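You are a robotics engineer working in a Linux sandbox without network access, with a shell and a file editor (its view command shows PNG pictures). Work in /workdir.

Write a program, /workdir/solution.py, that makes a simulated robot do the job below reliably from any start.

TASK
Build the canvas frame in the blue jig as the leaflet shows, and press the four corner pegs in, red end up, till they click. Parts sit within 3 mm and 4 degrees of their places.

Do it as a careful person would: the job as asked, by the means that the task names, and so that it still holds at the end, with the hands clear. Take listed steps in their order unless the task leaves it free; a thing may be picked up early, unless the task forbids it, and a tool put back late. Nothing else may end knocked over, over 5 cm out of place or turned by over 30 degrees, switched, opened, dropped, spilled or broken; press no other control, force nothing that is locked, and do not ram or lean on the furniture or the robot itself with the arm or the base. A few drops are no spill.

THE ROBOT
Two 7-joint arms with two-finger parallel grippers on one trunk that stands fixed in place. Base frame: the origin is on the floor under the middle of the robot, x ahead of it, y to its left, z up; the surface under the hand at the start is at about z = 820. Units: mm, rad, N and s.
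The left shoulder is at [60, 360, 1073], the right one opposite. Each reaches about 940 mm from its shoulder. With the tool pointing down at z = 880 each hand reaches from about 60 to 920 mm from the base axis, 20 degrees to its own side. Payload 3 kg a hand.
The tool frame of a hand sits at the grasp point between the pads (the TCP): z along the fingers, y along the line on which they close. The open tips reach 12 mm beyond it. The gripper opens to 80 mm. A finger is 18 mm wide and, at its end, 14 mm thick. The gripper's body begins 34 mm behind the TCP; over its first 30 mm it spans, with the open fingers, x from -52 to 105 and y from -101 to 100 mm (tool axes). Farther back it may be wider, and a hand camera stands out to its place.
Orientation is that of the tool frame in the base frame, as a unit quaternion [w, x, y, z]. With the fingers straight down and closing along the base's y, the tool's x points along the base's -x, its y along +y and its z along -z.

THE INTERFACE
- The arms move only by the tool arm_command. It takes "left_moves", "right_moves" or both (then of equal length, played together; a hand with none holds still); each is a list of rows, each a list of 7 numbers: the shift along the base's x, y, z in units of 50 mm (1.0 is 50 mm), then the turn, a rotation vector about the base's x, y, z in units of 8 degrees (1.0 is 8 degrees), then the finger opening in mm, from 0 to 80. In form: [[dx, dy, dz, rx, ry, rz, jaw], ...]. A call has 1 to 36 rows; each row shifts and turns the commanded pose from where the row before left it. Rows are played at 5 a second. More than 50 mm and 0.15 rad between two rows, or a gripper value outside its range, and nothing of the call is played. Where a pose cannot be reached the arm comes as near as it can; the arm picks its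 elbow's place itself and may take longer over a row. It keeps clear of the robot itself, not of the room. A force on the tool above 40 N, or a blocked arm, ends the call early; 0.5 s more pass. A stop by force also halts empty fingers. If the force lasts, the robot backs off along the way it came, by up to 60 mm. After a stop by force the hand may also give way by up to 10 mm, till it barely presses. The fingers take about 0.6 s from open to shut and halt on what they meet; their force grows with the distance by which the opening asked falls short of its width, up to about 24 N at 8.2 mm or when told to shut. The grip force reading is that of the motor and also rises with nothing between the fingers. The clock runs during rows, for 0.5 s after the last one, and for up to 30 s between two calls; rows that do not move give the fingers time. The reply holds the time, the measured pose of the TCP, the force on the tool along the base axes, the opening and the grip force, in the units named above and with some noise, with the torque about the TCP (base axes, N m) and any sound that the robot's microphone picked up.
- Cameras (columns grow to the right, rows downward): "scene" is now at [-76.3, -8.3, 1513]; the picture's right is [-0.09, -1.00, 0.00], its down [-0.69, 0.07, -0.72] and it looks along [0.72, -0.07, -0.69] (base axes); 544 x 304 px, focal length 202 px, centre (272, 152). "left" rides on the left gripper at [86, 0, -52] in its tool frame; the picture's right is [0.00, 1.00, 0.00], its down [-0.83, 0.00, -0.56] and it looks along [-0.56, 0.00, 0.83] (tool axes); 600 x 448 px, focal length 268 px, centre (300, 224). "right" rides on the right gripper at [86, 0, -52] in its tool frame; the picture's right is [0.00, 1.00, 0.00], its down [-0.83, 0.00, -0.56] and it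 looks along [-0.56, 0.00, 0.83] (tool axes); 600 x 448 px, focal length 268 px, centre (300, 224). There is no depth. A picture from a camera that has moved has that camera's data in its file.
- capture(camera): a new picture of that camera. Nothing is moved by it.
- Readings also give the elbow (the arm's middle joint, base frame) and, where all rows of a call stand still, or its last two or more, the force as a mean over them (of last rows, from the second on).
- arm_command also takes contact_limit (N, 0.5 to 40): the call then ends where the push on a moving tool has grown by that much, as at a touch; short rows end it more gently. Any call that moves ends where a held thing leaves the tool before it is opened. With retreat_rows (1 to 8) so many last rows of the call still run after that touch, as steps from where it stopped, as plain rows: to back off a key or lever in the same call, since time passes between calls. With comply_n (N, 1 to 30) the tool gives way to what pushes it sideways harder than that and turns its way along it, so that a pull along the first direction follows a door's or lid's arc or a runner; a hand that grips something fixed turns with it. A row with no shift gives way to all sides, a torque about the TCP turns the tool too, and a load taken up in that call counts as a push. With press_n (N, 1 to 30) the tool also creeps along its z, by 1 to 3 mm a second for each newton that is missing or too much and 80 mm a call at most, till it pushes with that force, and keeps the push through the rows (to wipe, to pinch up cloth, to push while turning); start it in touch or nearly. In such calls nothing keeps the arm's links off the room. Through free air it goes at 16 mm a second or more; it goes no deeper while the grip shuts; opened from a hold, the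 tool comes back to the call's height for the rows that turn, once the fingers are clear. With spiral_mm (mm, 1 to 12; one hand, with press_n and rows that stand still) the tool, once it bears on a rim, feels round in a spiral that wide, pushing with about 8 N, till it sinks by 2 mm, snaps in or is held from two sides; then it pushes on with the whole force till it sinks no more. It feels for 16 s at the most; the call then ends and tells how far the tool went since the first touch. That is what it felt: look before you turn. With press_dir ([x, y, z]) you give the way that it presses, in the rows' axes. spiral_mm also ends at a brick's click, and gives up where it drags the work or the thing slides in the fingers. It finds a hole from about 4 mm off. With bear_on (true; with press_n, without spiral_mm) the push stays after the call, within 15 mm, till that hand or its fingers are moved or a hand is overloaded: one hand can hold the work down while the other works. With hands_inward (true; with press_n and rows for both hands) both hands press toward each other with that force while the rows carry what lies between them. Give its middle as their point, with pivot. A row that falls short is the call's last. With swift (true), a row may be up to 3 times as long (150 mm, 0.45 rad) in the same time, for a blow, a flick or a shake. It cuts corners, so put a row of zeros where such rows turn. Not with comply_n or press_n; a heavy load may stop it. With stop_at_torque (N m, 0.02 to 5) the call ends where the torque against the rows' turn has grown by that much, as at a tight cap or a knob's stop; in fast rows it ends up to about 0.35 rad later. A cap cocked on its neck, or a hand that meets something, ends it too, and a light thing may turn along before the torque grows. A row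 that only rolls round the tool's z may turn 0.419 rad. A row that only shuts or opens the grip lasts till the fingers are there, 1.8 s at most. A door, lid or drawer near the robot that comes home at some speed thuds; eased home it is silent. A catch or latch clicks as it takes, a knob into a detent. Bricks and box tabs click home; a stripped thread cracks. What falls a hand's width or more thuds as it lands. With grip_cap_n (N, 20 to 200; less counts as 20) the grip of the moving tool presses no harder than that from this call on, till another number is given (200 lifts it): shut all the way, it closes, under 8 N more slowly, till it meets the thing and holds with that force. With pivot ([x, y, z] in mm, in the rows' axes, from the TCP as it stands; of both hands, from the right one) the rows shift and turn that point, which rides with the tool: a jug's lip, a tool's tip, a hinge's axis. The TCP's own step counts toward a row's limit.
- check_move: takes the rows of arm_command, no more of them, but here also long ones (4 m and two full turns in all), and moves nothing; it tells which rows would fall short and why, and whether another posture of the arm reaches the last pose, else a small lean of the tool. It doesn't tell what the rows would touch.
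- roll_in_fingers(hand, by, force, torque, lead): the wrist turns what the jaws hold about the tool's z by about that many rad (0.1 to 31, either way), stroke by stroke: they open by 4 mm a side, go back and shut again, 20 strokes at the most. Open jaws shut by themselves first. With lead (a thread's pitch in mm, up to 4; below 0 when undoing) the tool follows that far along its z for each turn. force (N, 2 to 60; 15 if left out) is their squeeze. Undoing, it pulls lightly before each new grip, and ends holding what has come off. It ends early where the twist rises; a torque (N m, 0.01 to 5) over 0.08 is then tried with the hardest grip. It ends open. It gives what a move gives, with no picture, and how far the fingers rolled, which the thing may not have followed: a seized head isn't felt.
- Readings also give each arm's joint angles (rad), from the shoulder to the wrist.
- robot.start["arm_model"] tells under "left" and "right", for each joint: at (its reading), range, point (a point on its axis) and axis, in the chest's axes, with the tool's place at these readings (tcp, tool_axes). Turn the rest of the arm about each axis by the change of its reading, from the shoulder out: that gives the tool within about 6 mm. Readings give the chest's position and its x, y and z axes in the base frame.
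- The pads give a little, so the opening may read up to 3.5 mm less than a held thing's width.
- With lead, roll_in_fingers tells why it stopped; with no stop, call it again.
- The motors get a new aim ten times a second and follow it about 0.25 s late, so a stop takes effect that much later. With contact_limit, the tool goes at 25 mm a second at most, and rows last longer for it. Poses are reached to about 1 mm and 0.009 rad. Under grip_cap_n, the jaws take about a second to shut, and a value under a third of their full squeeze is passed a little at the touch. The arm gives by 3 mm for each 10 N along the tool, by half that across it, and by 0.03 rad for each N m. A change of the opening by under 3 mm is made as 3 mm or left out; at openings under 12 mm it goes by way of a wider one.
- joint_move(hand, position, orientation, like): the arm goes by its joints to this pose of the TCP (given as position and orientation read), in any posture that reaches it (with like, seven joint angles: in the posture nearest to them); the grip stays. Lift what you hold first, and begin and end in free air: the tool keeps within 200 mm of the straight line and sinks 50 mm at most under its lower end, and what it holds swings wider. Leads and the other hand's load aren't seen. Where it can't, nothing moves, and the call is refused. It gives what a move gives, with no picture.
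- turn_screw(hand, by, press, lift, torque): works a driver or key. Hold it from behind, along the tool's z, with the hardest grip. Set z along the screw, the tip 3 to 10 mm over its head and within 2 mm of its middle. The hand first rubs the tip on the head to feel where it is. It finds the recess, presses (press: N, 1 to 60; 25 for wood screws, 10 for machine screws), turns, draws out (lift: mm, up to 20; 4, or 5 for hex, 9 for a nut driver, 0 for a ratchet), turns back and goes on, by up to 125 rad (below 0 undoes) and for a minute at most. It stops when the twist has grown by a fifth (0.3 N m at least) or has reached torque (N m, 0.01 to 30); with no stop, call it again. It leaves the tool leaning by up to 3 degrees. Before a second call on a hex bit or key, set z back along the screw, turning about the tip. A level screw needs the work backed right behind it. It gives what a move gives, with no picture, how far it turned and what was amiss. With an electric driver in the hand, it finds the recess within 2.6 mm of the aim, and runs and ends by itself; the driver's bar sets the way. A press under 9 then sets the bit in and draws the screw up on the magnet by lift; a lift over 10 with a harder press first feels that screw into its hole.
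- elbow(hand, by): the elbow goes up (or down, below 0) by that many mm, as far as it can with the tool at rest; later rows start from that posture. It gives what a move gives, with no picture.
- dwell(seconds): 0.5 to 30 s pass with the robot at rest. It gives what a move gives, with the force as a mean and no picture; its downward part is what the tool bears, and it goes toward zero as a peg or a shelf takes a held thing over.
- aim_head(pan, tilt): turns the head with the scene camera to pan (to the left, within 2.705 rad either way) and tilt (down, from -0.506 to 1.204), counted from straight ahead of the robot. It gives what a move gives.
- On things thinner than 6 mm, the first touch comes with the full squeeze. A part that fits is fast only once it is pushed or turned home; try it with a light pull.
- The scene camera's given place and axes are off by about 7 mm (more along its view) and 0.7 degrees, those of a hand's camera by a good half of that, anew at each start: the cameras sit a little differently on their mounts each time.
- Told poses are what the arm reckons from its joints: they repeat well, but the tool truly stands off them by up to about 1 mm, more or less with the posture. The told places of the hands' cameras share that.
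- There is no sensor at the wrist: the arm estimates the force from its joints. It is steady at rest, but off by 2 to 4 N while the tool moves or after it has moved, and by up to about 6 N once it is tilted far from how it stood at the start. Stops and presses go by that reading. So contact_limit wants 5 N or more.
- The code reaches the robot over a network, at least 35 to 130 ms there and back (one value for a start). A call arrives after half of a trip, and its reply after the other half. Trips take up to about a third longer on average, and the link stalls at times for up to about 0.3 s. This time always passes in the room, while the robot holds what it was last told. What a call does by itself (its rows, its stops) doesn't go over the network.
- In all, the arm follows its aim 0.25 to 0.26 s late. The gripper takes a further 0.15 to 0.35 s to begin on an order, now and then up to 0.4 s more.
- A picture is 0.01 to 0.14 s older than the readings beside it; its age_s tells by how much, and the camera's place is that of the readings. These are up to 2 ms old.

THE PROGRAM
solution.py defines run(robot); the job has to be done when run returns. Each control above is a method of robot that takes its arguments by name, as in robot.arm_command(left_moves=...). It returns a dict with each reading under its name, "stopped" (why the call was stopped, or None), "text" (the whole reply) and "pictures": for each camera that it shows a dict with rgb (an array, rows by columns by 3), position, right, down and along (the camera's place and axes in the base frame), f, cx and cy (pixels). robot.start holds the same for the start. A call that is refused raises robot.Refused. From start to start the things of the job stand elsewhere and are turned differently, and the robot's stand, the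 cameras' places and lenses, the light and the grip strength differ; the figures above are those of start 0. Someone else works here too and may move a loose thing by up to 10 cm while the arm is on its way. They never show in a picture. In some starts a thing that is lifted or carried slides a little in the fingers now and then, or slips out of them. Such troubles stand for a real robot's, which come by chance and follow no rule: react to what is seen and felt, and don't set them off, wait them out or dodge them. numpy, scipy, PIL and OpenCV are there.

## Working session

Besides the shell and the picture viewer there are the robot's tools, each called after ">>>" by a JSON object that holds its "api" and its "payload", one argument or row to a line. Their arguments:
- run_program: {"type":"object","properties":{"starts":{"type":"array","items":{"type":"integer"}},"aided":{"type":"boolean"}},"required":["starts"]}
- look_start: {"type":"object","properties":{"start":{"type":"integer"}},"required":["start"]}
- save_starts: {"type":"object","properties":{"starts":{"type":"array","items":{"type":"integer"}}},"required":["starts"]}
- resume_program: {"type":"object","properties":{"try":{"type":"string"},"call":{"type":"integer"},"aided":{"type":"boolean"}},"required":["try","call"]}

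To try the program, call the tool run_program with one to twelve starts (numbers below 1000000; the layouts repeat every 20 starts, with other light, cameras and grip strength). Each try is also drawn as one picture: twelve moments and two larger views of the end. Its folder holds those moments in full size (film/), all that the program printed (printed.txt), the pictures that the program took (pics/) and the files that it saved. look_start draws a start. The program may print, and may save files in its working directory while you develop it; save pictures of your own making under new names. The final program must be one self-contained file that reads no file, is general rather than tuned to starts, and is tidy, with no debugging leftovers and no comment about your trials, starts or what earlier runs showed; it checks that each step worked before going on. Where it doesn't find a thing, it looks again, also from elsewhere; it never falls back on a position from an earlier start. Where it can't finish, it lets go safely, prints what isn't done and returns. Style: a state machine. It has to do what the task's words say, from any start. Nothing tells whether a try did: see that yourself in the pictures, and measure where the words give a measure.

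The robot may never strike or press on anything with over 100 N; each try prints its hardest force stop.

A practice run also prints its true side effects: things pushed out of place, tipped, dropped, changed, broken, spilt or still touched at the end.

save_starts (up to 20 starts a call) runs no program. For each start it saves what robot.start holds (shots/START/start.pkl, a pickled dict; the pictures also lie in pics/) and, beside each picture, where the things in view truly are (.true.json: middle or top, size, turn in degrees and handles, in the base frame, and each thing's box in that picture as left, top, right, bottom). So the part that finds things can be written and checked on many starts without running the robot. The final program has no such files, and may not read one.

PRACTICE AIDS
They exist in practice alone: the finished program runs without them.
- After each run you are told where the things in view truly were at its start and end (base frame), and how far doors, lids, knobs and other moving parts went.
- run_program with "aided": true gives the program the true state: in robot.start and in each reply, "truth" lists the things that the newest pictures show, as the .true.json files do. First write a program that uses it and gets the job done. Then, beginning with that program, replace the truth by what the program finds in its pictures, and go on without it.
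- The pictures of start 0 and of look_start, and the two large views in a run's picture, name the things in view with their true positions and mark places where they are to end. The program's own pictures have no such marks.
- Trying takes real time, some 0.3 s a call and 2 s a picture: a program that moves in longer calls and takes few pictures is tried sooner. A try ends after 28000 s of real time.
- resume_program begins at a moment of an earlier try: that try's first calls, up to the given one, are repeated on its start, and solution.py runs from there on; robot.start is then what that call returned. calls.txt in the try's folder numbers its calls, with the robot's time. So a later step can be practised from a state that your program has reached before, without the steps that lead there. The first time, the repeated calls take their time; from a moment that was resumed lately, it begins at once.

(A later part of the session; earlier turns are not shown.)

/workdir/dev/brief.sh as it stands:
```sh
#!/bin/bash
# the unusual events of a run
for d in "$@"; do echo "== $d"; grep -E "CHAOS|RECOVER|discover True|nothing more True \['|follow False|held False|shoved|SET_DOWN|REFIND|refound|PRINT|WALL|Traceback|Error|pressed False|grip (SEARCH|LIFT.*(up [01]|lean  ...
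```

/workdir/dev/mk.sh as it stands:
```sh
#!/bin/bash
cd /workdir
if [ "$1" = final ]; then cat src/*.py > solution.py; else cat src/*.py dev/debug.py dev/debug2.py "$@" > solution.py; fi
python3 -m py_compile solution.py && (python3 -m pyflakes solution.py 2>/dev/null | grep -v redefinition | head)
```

>>> {"api": "run_program", "payload": {
  "starts": [58,59,60,62,65,72],
  "aided": true
}}

```text
start 58: the program ran to its end; ended at 689 s after 417 calls; force stops 0; side effects: none; picture: runs/031_start58/film.png
truly, at the start (base frame, mm): squaring jig middle [671.0, 0.0, 855.0], turned -90.0 degrees; long frame bar middle [593.0, 268.0, 855.0], turned -90.0 degrees; short frame bar middle [671.0, -190.0, 855.0], turned 0.0 degrees; long frame bar middle [668.0, 268.0, 855.0], turned -90.0 degrees; short frame bar middle [671.0, -340.0, 855.0], turned 0.0 degrees; cross brace middle [671.0, -265.0, 855.0], turned 0.0 degrees; corner peg middle [751.0, 345.0, 860.0], turned -90.0 degrees; corner peg middle [751.0, 293.0, 860.0], turned -90.0 degrees; corner peg middle [751.0, 241.0, 860.0], turned -90.0 degrees; corner peg middle [751.0, 189.0, 860.0], turned -90.0 degrees; tube cap middle [588.0, 421.0, 841.0], turned 91.0 degrees; tube cap middle [636.0, 421.0, 841.0], turned 91.0 degrees; tube cap middle [684.0, 421.0, 841.0], turned 91.0 degrees; paint tube middle [588.0, 492.0, 831.0], turned 91.0 degrees; paint tube middle [636.0, 492.0, 831.0], turned 91.0 degrees; paint tube middle [684.0, 492.0, 831.0], turned 91.0 degrees
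truly, at the end (base frame, mm): squaring jig middle [671.0, 0.0, 855.0], turned -90.0 degrees; long frame bar middle [597.0, 0.0, 861.0], turned -90.0 degrees; short frame bar middle [670.0, 104.0, 861.0], turned 0.0 degrees; long frame bar middle [745.0, -1.0, 861.0], turned -90.0 degrees; short frame bar middle [670.0, -104.0, 861.0], turned 0.0 degrees; cross brace middle [671.0, 0.0, 861.0], turned -1.0 degrees; corner peg middle [745.0, 103.0, 866.0], turned 165.0 degrees; corner peg middle [597.0, -104.0, 866.0], turned -110.0 degrees; corner peg middle [745.0, -104.0, 866.0], turned -105.0 degrees; paint tube middle [588.0, 492.0, 831.0], turned 91.0 degrees; sponge middle [623.0, -475.0, 838.0]; paint tube middle [636.0, 492.0, 831.0], turned 91.0 degrees; paint rag middle [621.0, -598.0, 821.0], its own corners [[553.0, -524.0, 821.0], [549.0, -662.0, 821.0], [687.0, -670.0, 821.0], [690.0, -532.0, 821.0]], 100% lying open; paint tube middle [684.0, 492.0, 831.0], turned 91.0 degrees; studio bench spare tubes drawer middle [633.0, -478.0, 659.0], slid to 0.0 (shut 0.0, open 523.0); muller middle [823.0, 385.0, 872.0], turned -90.0 degrees
truly, parts that move: studio bench spare tubes drawer slides from 0 (shut) to 523 (open) mm: 0 at the start, 0 to 0 on the way, 0 at the end; hair dryer power switch turns from 0 (shut) to 50 (open) degrees: -0 at the start, -0 to -0 on the way, -0 at the end; brush washer start button slides from 0 (shut) to 4 (open) mm: -0 at the start, -0 to -0 on the way, -0 at the end
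The frame is built and pegged.

start 59: the program ran to its end; ended at 535 s after 329 calls; force stops 0; side effects: none; picture: runs/031_start59/film.png
truly, at the start (base frame, mm): squaring jig middle [571.0, 50.0, 855.0], turned -90.0 degrees; long frame bar middle [493.0, 318.0, 855.0], turned -90.0 degrees; short frame bar middle [571.0, -140.0, 855.0], turned 0.0 degrees; long frame bar middle [568.0, 318.0, 855.0], turned -90.0 degrees; short frame bar middle [571.0, -290.0, 855.0], turned 0.0 degrees; cross brace middle [571.0, -215.0, 855.0], turned 0.0 degrees; corner peg middle [651.0, 395.0, 860.0], turned -90.0 degrees; corner peg middle [651.0, 343.0, 860.0], turned -90.0 degrees; corner peg middle [651.0, 291.0, 860.0], turned -90.0 degrees; corner peg middle [651.0, 239.0, 860.0], turned -90.0 degrees; canvas frame leaflet middle [803.0, -106.0, 963.0], turned -90.0 degrees; frame parts board middle [571.0, 50.0, 837.0], turned -90.0 degrees; filbert brush middle [898.0, 303.0, 964.0], turned 126.0 degrees; sponge middle [523.0, -425.0, 838.0]; round brush middle [888.0, 265.0, 934.0], turned -162.0 degrees; rinsing jar middle [793.0, 235.0, 870.0], turned -90.0 degrees
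truly, at the end (base frame, mm): squaring jig middle [571.0, 50.0, 855.0], turned -90.0 degrees; long frame bar middle [497.0, 50.0, 861.0], turned -90.0 degrees; short frame bar middle [570.0, 154.0, 861.0], turned 0.0 degrees; long frame bar middle [645.0, 49.0, 861.0], turned -90.0 degrees; short frame bar middle [571.0, -54.0, 861.0], turned 0.0 degrees; cross brace middle [571.0, 49.0, 861.0], turned 0.0 degrees; corner peg middle [645.0, 153.0, 866.0], turned -90.0 degrees; corner peg middle [645.0, -55.0, 866.0], turned -90.0 degrees; paint tube middle [488.0, 542.0, 831.0], turned 91.0 degrees; sponge middle [523.0, -425.0, 838.0]; paint tube middle [536.0, 542.0, 831.0], turned 91.0 degrees; paint rag middle [521.0, -548.0, 821.0], its own corners [[453.0, -474.0, 821.0], [449.0, -612.0, 821.0], [587.0, -620.0, 821.0], [590.0, -482.0, 821.0]], 100% lying open; paint tube middle [584.0, 542.0, 831.0], turned 91.0 degrees; hair dryer power switch middle [734.0, -527.0, 884.0], turned to -0.0 degrees (shut 0.0, open 50.0); muller middle [723.0, 435.0, 872.0], turned -90.0 degrees; paint dish middle [663.0, 675.0, 830.0], turned -90.0 degrees
truly, parts that move: hair dryer power switch turns from 0 (shut) to 50 (open) degrees: -0 at the start, -0 to -0 on the way, -0 at the end; studio bench spare tubes drawer slides from 0 (shut) to 523 (open) mm: 0 at the start, 0 to 0 on the way, 0 at the end; medium bottle pump slides from 0 (shut) to 14 (open) mm: -0 at the start, -0 to -0 on the way, -0 at the end; brush washer start button slides from 0 (shut) to 4 (open) mm: -0 at the start, -0 to -0 on the way, -0 at the end
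The frame is built and pegged.

start 60: the program ran to its end; ended at 575 s after 337 calls; force stops 0; side effects: none; picture: runs/031_start60/film.png
truly, at the start (base frame, mm): squaring jig middle [621.0, -50.0, 855.0], turned -90.0 degrees; long frame bar middle [543.0, 218.0, 855.0], turned -90.0 degrees; short frame bar middle [621.0, -240.0, 855.0], turned 0.0 degrees; long frame bar middle [618.0, 218.0, 855.0], turned -90.0 degrees; short frame bar middle [621.0, -390.0, 855.0], turned 0.0 degrees; cross brace middle [621.0, -315.0, 855.0], turned 0.0 degrees; corner peg middle [701.0, 295.0, 860.0], turned -90.0 degrees; corner peg middle [701.0, 243.0, 860.0], turned -90.0 degrees; corner peg middle [701.0, 191.0, 860.0], turned -90.0 degrees; corner peg middle [701.0, 139.0, 860.0], turned -90.0 degrees; canvas frame leaflet middle [840.0, -187.0, 963.0], turned -89.0 degrees; tube cap middle [538.0, 371.0, 841.0], turned 91.0 degrees; tube cap middle [586.0, 371.0, 841.0], turned 91.0 degrees; tube cap middle [634.0, 371.0, 841.0], turned 91.0 degrees; paint tube middle [538.0, 442.0, 831.0], turned 91.0 degrees; paint tube middle [586.0, 442.0, 831.0], turned 91.0 degrees
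truly, at the end (base frame, mm): squaring jig middle [621.0, -50.0, 855.0], turned -90.0 degrees; long frame bar middle [547.0, -50.0, 861.0], turned -90.0 degrees; short frame bar middle [620.0, 54.0, 861.0], turned 0.0 degrees; long frame bar middle [695.0, -50.0, 861.0], turned -90.0 degrees; short frame bar middle [621.0, -154.0, 861.0], turned 0.0 degrees; cross brace middle [621.0, -50.0, 861.0], turned 0.0 degrees; corner peg middle [695.0, 54.0, 866.0], turned -90.0 degrees; corner peg middle [547.0, -153.0, 866.0], turned -90.0 degrees; corner peg middle [695.0, -154.0, 866.0], turned -90.0 degrees; paint tube middle [538.0, 442.0, 831.0], turned 91.0 degrees; tube cap middle [538.0, 371.0, 841.0], turned 91.0 degrees; sponge middle [573.0, -525.0, 838.0]; paint tube middle [586.0, 442.0, 831.0], turned 91.0 degrees; tube cap middle [586.0, 371.0, 841.0], turned 91.0 degrees; paint tube middle [634.0, 442.0, 831.0], turned 91.0 degrees; tube cap middle [634.0, 371.0, 841.0], turned 91.0 degrees
truly, parts that move: studio bench spare tubes drawer slides from 0 (shut) to 523 (open) mm: 0 at the start, 0 to 0 on the way, 0 at the end; hair dryer power switch turns from 0 (shut) to 50 (open) degrees: -0 at the start, -0 to -0 on the way, -0 at the end
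The frame is built and pegged.

start 62: the program ran to its end; ended at 563 s after 364 calls; force stops 0; side effects: none; picture: runs/031_start62/film.png
truly, at the start (base frame, mm): squaring jig middle [621.0, 50.0, 855.0], turned -90.0 degrees; long frame bar middle [543.0, 318.0, 855.0], turned -90.0 degrees; short frame bar middle [621.0, -140.0, 855.0], turned 0.0 degrees; long frame bar middle [618.0, 318.0, 855.0], turned -90.0 degrees; short frame bar middle [621.0, -290.0, 855.0], turned 0.0 degrees; cross brace middle [621.0, -215.0, 855.0], turned 0.0 degrees; corner peg middle [701.0, 395.0, 860.0], turned -90.0 degrees; corner peg middle [701.0, 343.0, 860.0], turned -90.0 degrees; corner peg middle [701.0, 291.0, 860.0], turned -90.0 degrees; corner peg middle [701.0, 239.0, 860.0], turned -90.0 degrees; tube cap middle [586.0, 471.0, 841.0], turned 91.0 degrees; tube cap middle [538.0, 471.0, 841.0], turned 91.0 degrees; tube cap middle [634.0, 471.0, 841.0], turned 91.0 degrees; muller middle [773.0, 435.0, 872.0], turned -90.0 degrees; paint tube middle [586.0, 542.0, 831.0], turned 91.0 degrees; paint tube middle [538.0, 542.0, 831.0], turned 91.0 degrees
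truly, at the end (base frame, mm): squaring jig middle [621.0, 50.0, 855.0], turned -90.0 degrees; long frame bar middle [547.0, 51.0, 861.0], turned -90.0 degrees; short frame bar middle [620.0, 154.0, 861.0], turned 0.0 degrees; long frame bar middle [695.0, 50.0, 861.0], turned -90.0 degrees; short frame bar middle [621.0, -54.0, 861.0], turned 0.0 degrees; cross brace middle [621.0, 51.0, 861.0], turned 0.0 degrees; corner peg middle [695.0, 154.0, 866.0], turned -90.0 degrees; corner peg middle [695.0, -54.0, 866.0], turned -91.0 degrees; paint tube middle [538.0, 542.0, 831.0], turned 91.0 degrees; sponge middle [573.0, -425.0, 838.0]; paint tube middle [586.0, 542.0, 831.0], turned 91.0 degrees; paint rag middle [571.0, -548.0, 821.0], its own corners [[503.0, -474.0, 821.0], [499.0, -612.0, 821.0], [637.0, -620.0, 821.0], [640.0, -482.0, 821.0]], 100% lying open; paint tube middle [634.0, 542.0, 831.0], turned 91.0 degrees; hair dryer power switch middle [784.0, -527.0, 884.0], turned to -0.0 degrees (shut 0.0, open 50.0); paint dish middle [713.0, 675.0, 830.0], turned -90.0 degrees; studio bench spare tubes drawer middle [583.0, -428.0, 659.0], slid to 0.0 (shut 0.0, open 523.0)
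truly, parts that move: hair dryer power switch turns from 0 (shut) to 50 (open) degrees: -0 at the start, -0 to -0 on the way, -0 at the end; studio bench spare tubes drawer slides from 0 (shut) to 523 (open) mm: 0 at the start, 0 to 0 on the way, 0 at the end; studio bench pastels drawer slides from 0 (shut) to 523 (open) mm: 0 at the start, 0 to 0 on the way, 0 at the end; medium bottle pump slides from 0 (shut) to 14 (open) mm: -0 at the start, -0 to -0 on the way, -0 at the end; brush washer start button slides from 0 (shut) to 4 (open) mm: -0 at the start, -0 to -0 on the way, -0 at the end
The frame is built and pegged.

start 65: the program ran to its end; ended at 613 s after 364 calls; force stops 0; side effects: none; picture: runs/031_start65/film.png
truly, at the start (base frame, mm): squaring jig middle [621.0, -150.0, 855.0], turned -90.0 degrees; long frame bar middle [543.0, 118.0, 855.0], turned -90.0 degrees; short frame bar middle [621.0, -340.0, 855.0], turned 0.0 degrees; long frame bar middle [618.0, 118.0, 855.0], turned -90.0 degrees; short frame bar middle [621.0, -490.0, 855.0], turned 0.0 degrees; cross brace middle [621.0, -415.0, 855.0], turned 0.0 degrees; corner peg middle [701.0, 195.0, 860.0], turned -90.0 degrees; corner peg middle [701.0, 143.0, 860.0], turned -90.0 degrees; corner peg middle [701.0, 91.0, 860.0], turned -90.0 degrees; corner peg middle [701.0, 39.0, 860.0], turned -90.0 degrees; tube cap middle [538.0, 271.0, 841.0], turned 91.0 degrees; tube cap middle [586.0, 271.0, 841.0], turned 91.0 degrees; tube cap middle [634.0, 271.0, 841.0], turned 91.0 degrees; sponge middle [573.0, -625.0, 838.0]; paint tube middle [538.0, 342.0, 831.0], turned 91.0 degrees; muller middle [773.0, 235.0, 872.0], turned -90.0 degrees
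truly, at the end (base frame, mm): squaring jig middle [621.0, -150.0, 855.0], turned -90.0 degrees; long frame bar middle [547.0, -150.0, 861.0], turned -90.0 degrees; short frame bar middle [621.0, -46.0, 861.0], turned 0.0 degrees; long frame bar middle [695.0, -150.0, 861.0], turned -90.0 degrees; short frame bar middle [621.0, -254.0, 861.0], turned 0.0 degrees; cross brace middle [620.0, -150.0, 861.0], turned 0.0 degrees; corner peg middle [547.0, -45.0, 866.0], turned -90.0 degrees; corner peg middle [695.0, -46.0, 866.0], turned 103.0 degrees; corner peg middle [547.0, -254.0, 866.0], turned -89.0 degrees; corner peg middle [695.0, -254.0, 866.0], turned -90.0 degrees; paint tube middle [538.0, 342.0, 831.0], turned 91.0 degrees; sponge middle [573.0, -625.0, 838.0]; paint tube middle [586.0, 342.0, 831.0], turned 91.0 degrees; tube cap middle [538.0, 271.0, 841.0], turned 91.0 degrees; tube cap middle [586.0, 271.0, 841.0], turned 91.0 degrees; paint tube middle [634.0, 342.0, 831.0], turned 91.0 degrees
truly, parts that move: studio bench spare tubes drawer slides from 0 (shut) to 523 (open) mm: 0 at the start, 0 to 0 on the way, 0 at the end; hair dryer power switch turns from 0 (shut) to 50 (open) degrees: -0 at the start, -0 to -0 on the way, -0 at the end
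The frame is built and pegged.

start 72: the program ran to its end; ended at 603 s after 372 calls; force stops 1, the hardest at 40 N; side effects: none; picture: runs/031_start72/film.png
truly, at the start (base frame, mm): squaring jig middle [671.0, 0.0, 855.0], turned -90.0 degrees; long frame bar middle [593.0, 268.0, 855.0], turned -90.0 degrees; short frame bar middle [671.0, -190.0, 855.0], turned 0.0 degrees; long frame bar middle [668.0, 268.0, 855.0], turned -90.0 degrees; short frame bar middle [671.0, -340.0, 855.0], turned 0.0 degrees; cross brace middle [671.0, -265.0, 855.0], turned 0.0 degrees; corner peg middle [751.0, 345.0, 860.0], turned -90.0 degrees; corner peg middle [751.0, 293.0, 860.0], turned -90.0 degrees; corner peg middle [751.0, 241.0, 860.0], turned -90.0 degrees; corner peg middle [751.0, 189.0, 860.0], turned -90.0 degrees; tube cap middle [588.0, 421.0, 841.0], turned 91.0 degrees; tube cap middle [636.0, 421.0, 841.0], turned 91.0 degrees; tube cap middle [684.0, 421.0, 841.0], turned 91.0 degrees; paint tube middle [588.0, 492.0, 831.0], turned 91.0 degrees; paint tube middle [636.0, 492.0, 831.0], turned 91.0 degrees; frame parts board middle [671.0, 0.0, 837.0], turned -90.0 degrees
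truly, at the end (base frame, mm): squaring jig middle [671.0, 0.0, 855.0], turned -90.0 degrees; long frame bar middle [597.0, 0.0, 861.0], turned -90.0 degrees; short frame bar middle [670.0, 104.0, 861.0], turned 0.0 degrees; long frame bar middle [745.0, 0.0, 861.0], turned -90.0 degrees; short frame bar middle [670.0, -104.0, 861.0], turned 0.0 degrees; cross brace middle [671.0, 0.0, 861.0], turned 0.0 degrees; corner peg middle [745.0, 104.0, 866.0], turned -92.0 degrees; corner peg middle [597.0, -104.0, 866.0], turned -131.0 degrees; corner peg middle [745.0, -104.0, 866.0], turned -90.0 degrees; sponge middle [623.0, -475.0, 838.0]; paint rag middle [621.0, -598.0, 821.0], its own corners [[553.0, -524.0, 821.0], [549.0, -662.0, 821.0], [687.0, -670.0, 821.0], [690.0, -532.0, 821.0]], 100% lying open; paint dish middle [763.0, 625.0, 830.0], turned -90.0 degrees; studio bench spare tubes drawer middle [633.0, -478.0, 659.0], slid to 0.0 (shut 0.0, open 523.0); muller middle [823.0, 385.0, 872.0], turned -90.0 degrees; hair dryer power switch middle [834.0, -577.0, 884.0], turned to -0.0 degrees (shut 0.0, open 50.0)
truly, parts that move: studio bench spare tubes drawer slides from 0 (shut) to 523 (open) mm: 0 at the start, 0 to 0 on the way, 0 at the end; hair dryer power switch turns from 0 (shut) to 50 (open) degrees: -0 at the start, -0 to -0 on the way, -0 at the end; medium bottle pump slides from 0 (shut) to 14 (open) mm: -0 at the start, -0 to -0 on the way, -0 at the end; brush washer start button slides from 0 (shut) to 4 (open) mm: -0 at the start, -0 to -0 on the way, -0 at the end
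The frame is built and pegged.
```

```bash
cd /workdir; W=130 dev/brief.sh runs/031_* | grep -vE "WALL|END lo|PRINT The frame is built|RECOVER"; echo; for d in runs/031_*; do echo -n "$d: "; grep "gauged CHOOSE" $d/out.txt | sed -E 's/.*t([0-9]+)$/\1/' | tr '\n' ' '; echo -n " straighten: $(grep -c 'gauged STRAIGHTEN' $d/out.txt) snaps: $(grep -c snap $d/out.txt)  calls per press: ";  grep -A3 -E "^\[[0-9]+\] PRESS" $d/out.txt | grep -E "PRESS|GAUGE" | sed -E 's/.*(PRESS|GAUGE).*#([0-9]+).*/\2/' | paste - - | awk '{printf "%d ", $2-$1}'; echo; done; grep -B8 -A5 "passed its limit" runs/031_start72/out.txt | cut -c1-170
```

```text
== runs/031_start58
[75]   CHAOS drop at [ -9.1 241.8  47.3]
[83]   discover True long  [ -7.5 206.4   7. ] y89.8 t1.9 m0.86 | lo[ -8 206   8]y-90t2
[111]   grip LIFT [50.5  0.  14. ] up 2 w 73.7 73.1 yaw 0 lean 2
[145]   CHAOS drop at [-74.1 -50.4  47.7]
[152]   discover True long  [-74.1  22.8  16.3] y89.7 t3.4 m0.88 | lo[-74  22  17]y-90t3
[179]   grip LIFT [50.5  0.  14. ] up 2 w 73.7 73.1 yaw 0 lean 3
[246]   CHAOS drop at [-14.6 104.5  43.7]
[260]   discover True short [ -4.2 109.2  16.2] y24.0 t1.8 m0.87 | sh[ -5 109  17]y24t2
[284]   grip LIFT [-15.   0.   7.] up 2 w 32.0 31.4 yaw 24 lean 2
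[343]   grip LIFT [ 0.  0. 13.] up 2 w 12.0 10.7 yaw 0 lean 15
[409]   CHAOS drop at [ 23.2 184.2  54.3]
[417]   discover True peg [ 24.9 186.    8.3] y-0.0 t0.0 m0.87 | pe[ 24 186   9]y-90t0
[495]   CHAOS drop at [ 35.9 261.8  54.5]
[504]   discover True peg [ 43.9 267.7   8.4] y-0.0 t0.0 m0.86 | pe[ 43 267   9]y-90t0
[528]   discover True peg [-13.4 163.9   0.2] y137.3 t90.0 m0.74 | pe[-14 163   1]y-132t90
[540]   grip LIFT [8. 0. 0.] up 0 w 12.0 10.4 yaw -42 lean 0
[541]   held False m0.39 [0. 0. 0.] [0. 0. 0.] w 10.4 | err[ 0.5 -0.5 -1.4] t90
[548] SET_DOWN far left peg l #324 pic104
[569]   grip LIFT [11.  0.  6.] up 0 w 12.0 10.4 yaw 0 lean 40
[576] SET_DOWN far left peg l #340 pic109
== runs/031_start59
[81]   CHAOS drop at [ 45.6 -22.4  46.9]
[89]   discover True long  [28.9 44.7  9.3] y90.3 t0.3 m0.90 | lo[29 45 10]y-90t0
[167]   grip LIFT [-15.   0.   7.] up 2 w 26.0 25.2 yaw 0 lean 2
[236]   CHAOS drop at [ -15.4 -281.3   43.3]
[243]   discover True short [  -1.5 -289.1    3.7] y30.3 t0.7 m0.91 | sh[  -2 -288    4]y30t0
[357]   CHAOS drop at [-60.5 -46.2  54.7]
[364]   discover True peg [-58.1 -39.3  30. ] y-0.0 t0.0 m0.90 | pe[-59 -39  33]y-90t0
[422]   CHAOS drop at [ 25.7 255.6  53.7]
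[430]   discover True peg [ 31.5 261.7   8. ] y-0.0 t0.0 m0.88 | pe[ 32 261   9]y-90t0
== runs/031_start60
[82]   CHAOS drop at [32.1 -9.4 47.1]
[90]   discover True long  [18.5 54.6  9.2] y90.0 t0.4 m0.87 | lo[18 55 11]y-90t0
[147]   CHAOS drop at [-75.   27.5  46.8]
[155]   discover True long  [-76.4  92.3  19.4] y90.1 t4.9 m0.88 | lo[-76  92  21]y-90t5
[182]   grip LIFT [-50.5   0.   14. ] up 2 w 73.7 73.3 yaw 0 lean 5
[220]   CHAOS drop at [-14.1 -55.9  44.9]
[227]   discover True cross [ -0.7 -62.9  18.1] y30.0 t3.9 m0.72 | cr[ -1 -62  20]y30t0
[250]   grip LIFT [-15.   0.   7.] up 2 w 26.0 25.4 yaw 30 lean 6
[335]   grip LIFT [ 0.  0. 13.] up 2 w 12.0 10.9 yaw 0 lean 15
[402]   CHAOS drop at [-53.7 -22.3  53.5]
[416]   discover True peg [-50.1  -7.5  31.7] y-0.0 t0.0 m0.88 | pe[-51  -8  34]y-90t0
== runs/031_start62
[77]   CHAOS drop at [-10.7 122.3  46.8]
[84]   discover True long  [-10.8 193.8   7.5] y90.1 t2.1 m0.83 | lo[-11 193   8]y-90t2
[112]   grip LIFT [-50.5   0.   14. ] up 2 w 73.7 73.3 yaw 0 lean 2
[268]   CHAOS drop at [ 32.7 -60.5  54.3]
[276]   discover True peg [ 25.1 -53.3  14.1] y-0.0 t0.0 m0.90 | pe[ 25 -53  15]y-90t0
[339]   CHAOS drop at [-24.9  92.2  55.3]
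[347]   discover True peg [-21.4 108.4  32.2] y-0.0 t0.0 m0.88 | pe[-21 108  33]y-90t0
[421]   CHAOS drop at [ -9.7 219.2  53.7]
[429]   discover True peg [-12.  230.7   8.1] y-0.0 t0.0 m0.88 | pe[-12 230   9]y-91t0
== runs/031_start65
[109]   CHAOS drop at [-75.9 102.5  47.1]
[116]   discover True long  [-77.2 178.3  16.9] y89.8 t6.3 m0.77 | lo[-77 177  17]y-90t6
[142]   grip LIFT [-50.5   0.   14. ] up 2 w 73.7 73.2 yaw 0 lean 6
[182]   CHAOS drop at [-14.7  -0.1  43.7]
[189]   discover True cross [-2.   8.5 18.3] y29.5 t1.1 m0.71 | cr[-2  8 19]y29t0
[408]   CHAOS drop at [ 44.9 124.4  54.5]
[417]   discover True peg [ 37.5 151.3   0.2] y92.9 t90.0 m0.67 | pe[ 37 150   1]y-180t90
[427]   shoved 2 peg [ 37.5 151.3   0.2] y92.9 t90.0 [-16.   -0.   -1.5] at [ 43.5 151.3  18.2]
[434]   discover True peg [ 29.4 151.7   0.3] y91.9 t90.0 m0.68 | pe[ 30 150   1]y-180t90
[447]   grip LIFT [8. 0. 0.] up 0 w 12.0 10.5 yaw -89 lean 0
[455] SET_DOWN far left peg l #265 pic86
[476]   grip LIFT [11.  0.  6.] up 0 w 12.0 10.5 yaw 1 lean 40
[484] SET_DOWN far left peg l #281 pic91
[560]   CHAOS drop at [-74.  103.9  57.7]
[568]   discover True peg [-76.3 104.1  25.9] y-0.0 t0.0 m0.88 | pe[-75 103  24]y-90t3
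== runs/031_start72
[166]   CHAOS drop at [ -15.1 -189.9   44.5]
[173]   discover True short [  -1.5 -184.8    3.6] y18.4 t1.0 m0.84 | sh[  -1 -184    4]y18t0
[263]   grip LIFT [ 0.  0. 13.] up 2 w 12.0 10.6 yaw 0 lean 15
[334]   CHAOS drop at [-56.3 -37.1  58.1]
[341]   discover True peg [-47.9 -30.4   6.2] y92.8 t90.0 m0.62 | pe[-47 -31   7]y-1t90
[354]   shoved 2 peg [-47.9 -30.4   6.2] y92.8 t90.0 [44.   0.  -1.5] at [-41.9 -30.4  24.2]
[361]   discover True peg [-46.9 -30.3   6. ] y91.3 t90.0 m0.75 | pe[-46 -31   7]y-176t90
[372]   shoved 2 peg [-46.9 -30.3   6. ] y91.3 t90.0 [28.   0.  -1.5] at [-46.9 -30.3  24. ]
[378]   discover True peg [-32.4 -30.5   6.2] y91.5 t90.0 m0.74 | pe[-32 -31   7]y179t90
[390]   grip LIFT [8. 0. 0.] up 0 w 12.0 10.4 yaw -91 lean 0
[399] SET_DOWN near right peg l #235 pic77
[416]   grip LIFT [11.  0.  6.] up 0 w 12.0 10.4 yaw 0 lean 40
[425] SET_DOWN near right peg l #251 pic82
[501]    call 307 stopped in row 1 (left hand): the force on the tool passed its limit a

runs/031_start58: 0 0 1 1  straighten: 1 snaps: 4  calls per press: 5 5 5 5 
runs/031_start59: 1 1 2 1  straighten: 0 snaps: 4  calls per press: 5 5 4 4 
runs/031_start60: 0 1 0 0  straighten: 0 snaps: 4  calls per press: 5 4 5 5 
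runs/031_start62: 1 2 0 1  straighten: 3 snaps: 4  calls per press: 5 4 5 4 
runs/031_start65: 1 1 2 2  straighten: 1 snaps: 4  calls per press: 5 4 5 5 
runs/031_start72: 0 0 0 0  straighten: 1 snaps: 4  calls per press: 5 5 5 5 
[486]   pressed True peg [ -74.3 -103.6   14.9] y0.0 t0.0 | pe[ -74 -104   15]y-131t0
[486] GAUGE near right peg l #296 pic94
[491]   follow True peg [ -74.6 -104.3   14.1] y-0.0 t0.0 m0.88 | pe[ -74 -104   15]y-131t0
[491]   gauged CHOOSE True [0.3 0.6 0. ] | pe[ -74 -104   15]y-131t0
[491] APPROACH far left peg l #300 pic96
[495]   follow True peg [ 80.1 293.8   8.1] y-0.0 t0.0 m0.83 | pe[ 80 293   9]y-90t0
[496]   follow True peg [ 80.9 293.5   6.9] y-0.0 t0.0 m0.83 | pe[ 80 293   9]y-90t0
[496] GRASP far left peg l #304 pic98
[501]    call 307 stopped in row 1 (left hand): the force on the tool passed its limit a
[502]   grip LIFT [ 0.  0. 13.] up 2 w 12.0 10.6 yaw 0 lean 0
[502] LIFT far left peg l #308 pic98
[505]   held True m0.61 [0.2 0.1 3.1] [-0.1  0.3 -0. ] w 10.6 | err[ 1.1 -0.2 -2.3] t2
[505] CARRY far left peg l #311 pic99
[513]   carried peg [ 75.4 104.4  44.7] y0.0 t0.2 aside False yaw 0 lean 1
```

```bash
cd /workdir; dev/mk.sh final; cp -r src src_v5; wc solution.py; grep -nE "truth|open\(|pickle|debug|TODO|note\(|import |print\(" solution.py; awk 'length>100' solution.py | wc -l; sed -n 30,256p solution.py
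```

```text
 1710  9925 78655 solution.py
8:from copy import copy
9:from enum import Enum, auto
10:from itertools import product
12:import cv2
13:import numpy as np
14:from scipy.spatial.transform import Rotation
521:    scatter is how far, along and about its own axes, a seed may lie from the truth.
1297:                print(f"Stopping: {reason}.")
1300:        print(f"Not done: {', '.join(undone)}." if undone else "The frame is built and pegged.")
1656:            print(f"The {slot.name} still leans a little.")
0
def rotation_vector(matrix):
    return Rotation.from_matrix(matrix).as_rotvec(degrees=True)


def angle_between(a, b):
    return np.degrees(np.arccos(np.clip(unit(a) @ unit(b), -1.0, 1.0)))


def ramp(values, low, high):
    """0 up to low, 1 from high on, and a straight line between."""
    return np.clip((values - low) / (high - low), 0, 1)


def grid(*axes):
    return np.stack(np.meshgrid(*axes, indexing="ij"), -1).reshape(-1, len(axes))


def span(limit, step):
    """Evenly spaced values from -limit to limit, zero among them."""
    count = int(np.ceil(limit / step))
    return np.linspace(-limit, limit, 2 * count + 1)


class Pose:
    """A rigid placement: position t and rotation matrix R."""

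    def __init__(self, t=(0.0, 0.0, 0.0), R=None):
        self.t = np.array(t, float)
        self.R = np.eye(3) if R is None else R

    def __call__(self, points):
        return np.asarray(points, float) @ self.R.T + self.t

    def __matmul__(self, other):
        return Pose(self(other.t), self.R @ other.R)

    def local(self, points):
        return (np.asarray(points, float) - self.t) @ self.R

    def inverse(self):
        return Pose(-self.t @ self.R, self.R.T)

    def shifted(self, shift):
        return Pose(self.t + shift, self.R)

    def at_height(self, z):
        return Pose((self.t[0], self.t[1], z), self.R)

    def nudged(self, twist):
        """This pose after a shift and a turn in its own axes."""
        return self @ Pose(twist[:3], turn(*twist[3:]))

    def twist_to(self, other):
        return np.r_[self.local(other.t), rotation_vector(self.R.T @ other.R)]

    def angle_to(self, other):
        return np.linalg.norm(self.twist_to(other)[3:])

    @property
    def yaw(self):
        """How far the y axis is turned about the vertical."""
        return np.degrees(np.arctan2(-self.R[0, 1], self.R[1, 1]))

    @property
    def tilt(self):
        return angle_between(self.R[:, 2], UP)


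# ------------------------------------------------------------------ shapes

def box(x, y, z):
    """The low and the high corner of a box that spans three ranges."""
    return np.sort(np.array([x, y, z], float), axis=1).T


def line(a, b, step=3.0):
    """Samples (point, direction) along a straight edge, short of its ends."""
    a, b = np.array(a, float), np.array(b, float)
    length = np.linalg.norm(b - a)
    count = max(1, round((length - 2.0) / step))
    along = 1.0 + (np.arange(count) + 0.5) / count * (length - 2.0)
    way = (b - a) / length
    return np.hstack([a + along[:, None] * way, np.tile(way, (count, 1))])


def rectangle(x, y, z, step=3.0):
    """Samples of a level rectangle, anticlockwise as seen from above."""
    (x0, x1), (y0, y1) = sorted(x), sorted(y)
    corners = [(x0, y0, z), (x1, y0, z), (x1, y1, z), (x0, y1, z)]
    return np.vstack([line(corners[k - 1], corners[k], step) for k in range(4)])


def arc(x, z, radius, count, start=0.0, end=360.0):
    """Samples of a level arc round (x, 0, z)."""
    a = np.radians(start + (np.arange(count) + 0.5) / count * (end - start))
    way, zero = np.sign(end - start), np.zeros(count)
    return np.stack([x + radius * np.cos(a), radius * np.sin(a), z + zero,
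                     -way * np.sin(a), way * np.cos(a), zero], 1)


class Shape:
    """What a thing looks like, in its own axes.

    boxes make up its bulk and edges are samples of all its edges; the main ones
    are those along x, or round the top of a peg. outline holds the samples that
    stand out from above, and flank those that do so when y points up. Seen from
    there, the side that has more of the tint (weights of red, green and blue)
    lies to their left. A shape without an outline is round about its z.
    """

    def __init__(self, name, boxes, edges, outline=None, tint=None, flank=None):
        self.name = name
        self.boxes = np.array(boxes)
        self.edges = np.vstack(edges)
        self.round = outline is None
        self.outline = None if self.round else np.vstack(outline).astype(np.float32)
        self.flank = flank and np.vstack(flank).astype(np.float32)
        self.tint = tint
        self.main = self.edges[:, 2] > 13 if self.round else np.abs(self.edges[:, 3]) > 0.999
        self.half = np.abs(self.boxes).max(axis=(0, 1))
        self.cloud = np.vstack([
            grid(*[np.linspace(lo, hi, 2 + int((hi - lo) / 7)) for lo, hi in b.T])
            for b in self.boxes])


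def bar_shape(name, half_width, profile, slabs, tops, holes):
    """A bar along x: its side profile, the slabs in it, its top faces and its holes."""
    y = (-half_width, half_width)
    edges, flank = [arc(x, z, 6.3, 20) for x, z in holes], []
    for (x0, z0), (x1, z1) in zip(profile, profile[1:] + profile[:1]):
        edges.append(line((x0, y[0], z0), (x0, y[1], z0), 2.0))
        edges += [line((x0, side, z0), (x1, side, z1)) for side in y]
        flank.append(line((x1, y[1], z1), (x0, y[1], z0), 9.0 if z0 == z1 else 3.0))
    outline = [rectangle(x, y, z, 9.0) for x, z in tops]
    outline += [arc(x, z, 6.3, 8, 360.0, 0.0) for x, z in holes]
    return Shape(name, [box(x, y, z) for x, z in slabs], edges, outline, (0.4, 0.6, 0.0), flank)


def long_bar_shape():
    half = [(120, -9), (120, 0), (87.3, 0), (87.3, 9), (13.6, 9), (13.6, 0)]
    return bar_shape(
        "long bar", 16.0, half + [(-x, z) for x, z in half[::-1]],
        slabs=[((-120, 120), (-9, 0)), ((13.6, 87.3), (-9, 9)), ((-87.3, -13.6), (-9, 9))],
        tops=[((s * a, s * b), z) for s in (1, -1)
              for a, b, z in ((13.6, 87.3, 9), (87.3, 120, 0))],
        holes=[(104, 0), (-104, 0)])


def cross_bar_shape(name, half_width, holes):
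    half = [(57.5, -9), (57.5, 0), (90, 0), (90, 9)]
    return bar_shape(
        name, half_width, half + [(-x, z) for x, z in half[::-1]],
        slabs=[((-90, 90), (0, 9)), ((-57.5, 57.5), (-9, 9))],
        tops=[((-90, 90), 9)], holes=holes)


def peg_shape():
    """A peg along z, with the red end at the top."""
    sides = [line((0, y, -10), (0, y, 11.5), 2.0) for y in (-6, 6)]
    bulk = [box((-3.5, 3.5), (-6, 6), (-14, 14)), box((-6, 6), (-3.5, 3.5), (-10, 10))]
    return Shape("peg", bulk, sides + [arc(0, 14, 4.8, 16), arc(0, -14, 4.2, 12)])


def jig_shape():
    """The jig, from the middle of its floor; the long bars lie along its y."""
    plate = ((-102, 102), (-132, 132))
    boxes = [box(*plate, (-FLOOR, 0))]
    edges = [rectangle(*plate, 0), rectangle(*plate, -FLOOR)]
    stops = [((55, 100), (120.6, 130.3), 13.0, 2.5), ((90.6, 100), (85, 120.5), 8.3, 2.5),
             ((50.5, 57.3), (50.5, 70), 6.3, 1.6)]
    for sx, sy, (x, y, top, bevel) in product((1, -1), (1, -1), stops):
        x, y, inset = sx * np.array(x), sy * np.array(y), np.array([bevel, -bevel])
        boxes.append(box(x, y, (0, top)))
        edges += [rectangle(x, y, 0), rectangle(x, y, top - 2.8),
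                  rectangle(x + sx * inset, y + sy * inset, top)]
    return Shape("jig", boxes, edges, [rectangle(*plate, -1.0, 14.0)], (-0.6, 0.0, 0.6))


def slab_shape(name, half_x, half_y, z):
    top = ((-half_x, half_x), (-half_y, half_y))
    edges = [rectangle(*top, z[1]), rectangle(*top, z[1] - 9)]
    return Shape(name, [box(*top, z)], edges, edges)


FLOOR = 6.0          # the jig's floor above the board
TABLE = 32.0         # and above the table
BOARD = slab_shape("board", 112, 400, (-TABLE, -FLOOR))
RACK = slab_shape("peg rack", 14, 102, (-FLOOR, 9 - FLOOR))
LONG, PEG, JIG = long_bar_shape(), peg_shape(), jig_shape()
SHORT = cross_bar_shape("short bar", 16.0, [(74, 9), (-74, 9)])
BRACE = cross_bar_shape("cross brace", 13.0, [])


class Body:
    """A pose that is being estimated, with the shape of the thing if it is one.

    prior is where it was thought to be, and doubt says by how much that may be
    off, along and about its own axes.
    """

    def __init__(self, shape, pose, doubt=None):
        self.shape = shape
        self.expect(pose, doubt)

    def expect(self, pose, doubt):
        self.pose = self.prior = pose
        self.doubt = None if doubt is None else np.array(doubt, float)

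    def points(self):
        return self.pose(self.shape.cloud)

    def distance(self, points):
        """How far points lie outside the body; below zero inside it."""
        local = self.pose.local(points)[:, None]
        outside = np.maximum(self.shape.boxes[:, 0] - local, local - self.shape.boxes[:, 1])
        gap = np.linalg.norm(np.maximum(outside, 0), axis=2) + np.minimum(outside.max(2), 0)
        return gap.min(1)

    def hides(self, points, eye):
        """Which points the body hides from the eye."""
        local = self.pose.local(points)[:, None]
        ray = self.pose.local(eye) - local
        ray[np.abs(ray) < 1e-6] = 1e-6
        a = (self.shape.boxes[:, 0] + 0.4 - local) / ray
        b = (self.shape.boxes[:, 1] - 0.4 - local) / ray
        enter, leave = np.minimum(a, b).max(2), np.maximum(a, b).min(2)
        return (np.maximum(enter, 0) < np.minimum(leave, 1)).any(1)
```

```bash
cd /workdir; sed -i 's/a seed may lie from the truth\./a seed may lie from the thing./' src/b_vision.py; dev/mk.sh final; cp solution.py dev/final_v5.py; md5sum solution.py; grep -c truth solution.py; ls runs/024_start120 runs/024_start120/film | head -40; ls runs/024_start120/pics | tail -4
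```

```text
e8c6cda6152c1ac2aae423dfa64aeb24  solution.py
0
runs/024_start120:
calls.txt
film
film.png
log.pkl
out.txt
pics
printed.txt
solution.py

runs/024_start120/film:
00_0s.png
01_20s.png
02_51s.png
03_76s.png
04_105s.png
05_124s.png
06_168s.png
07_248s.png
08_312s.png
09_365s.png
10_451s.png
11_506s.png
303_left.json
303_left.png
305_left.json
305_left.png
```

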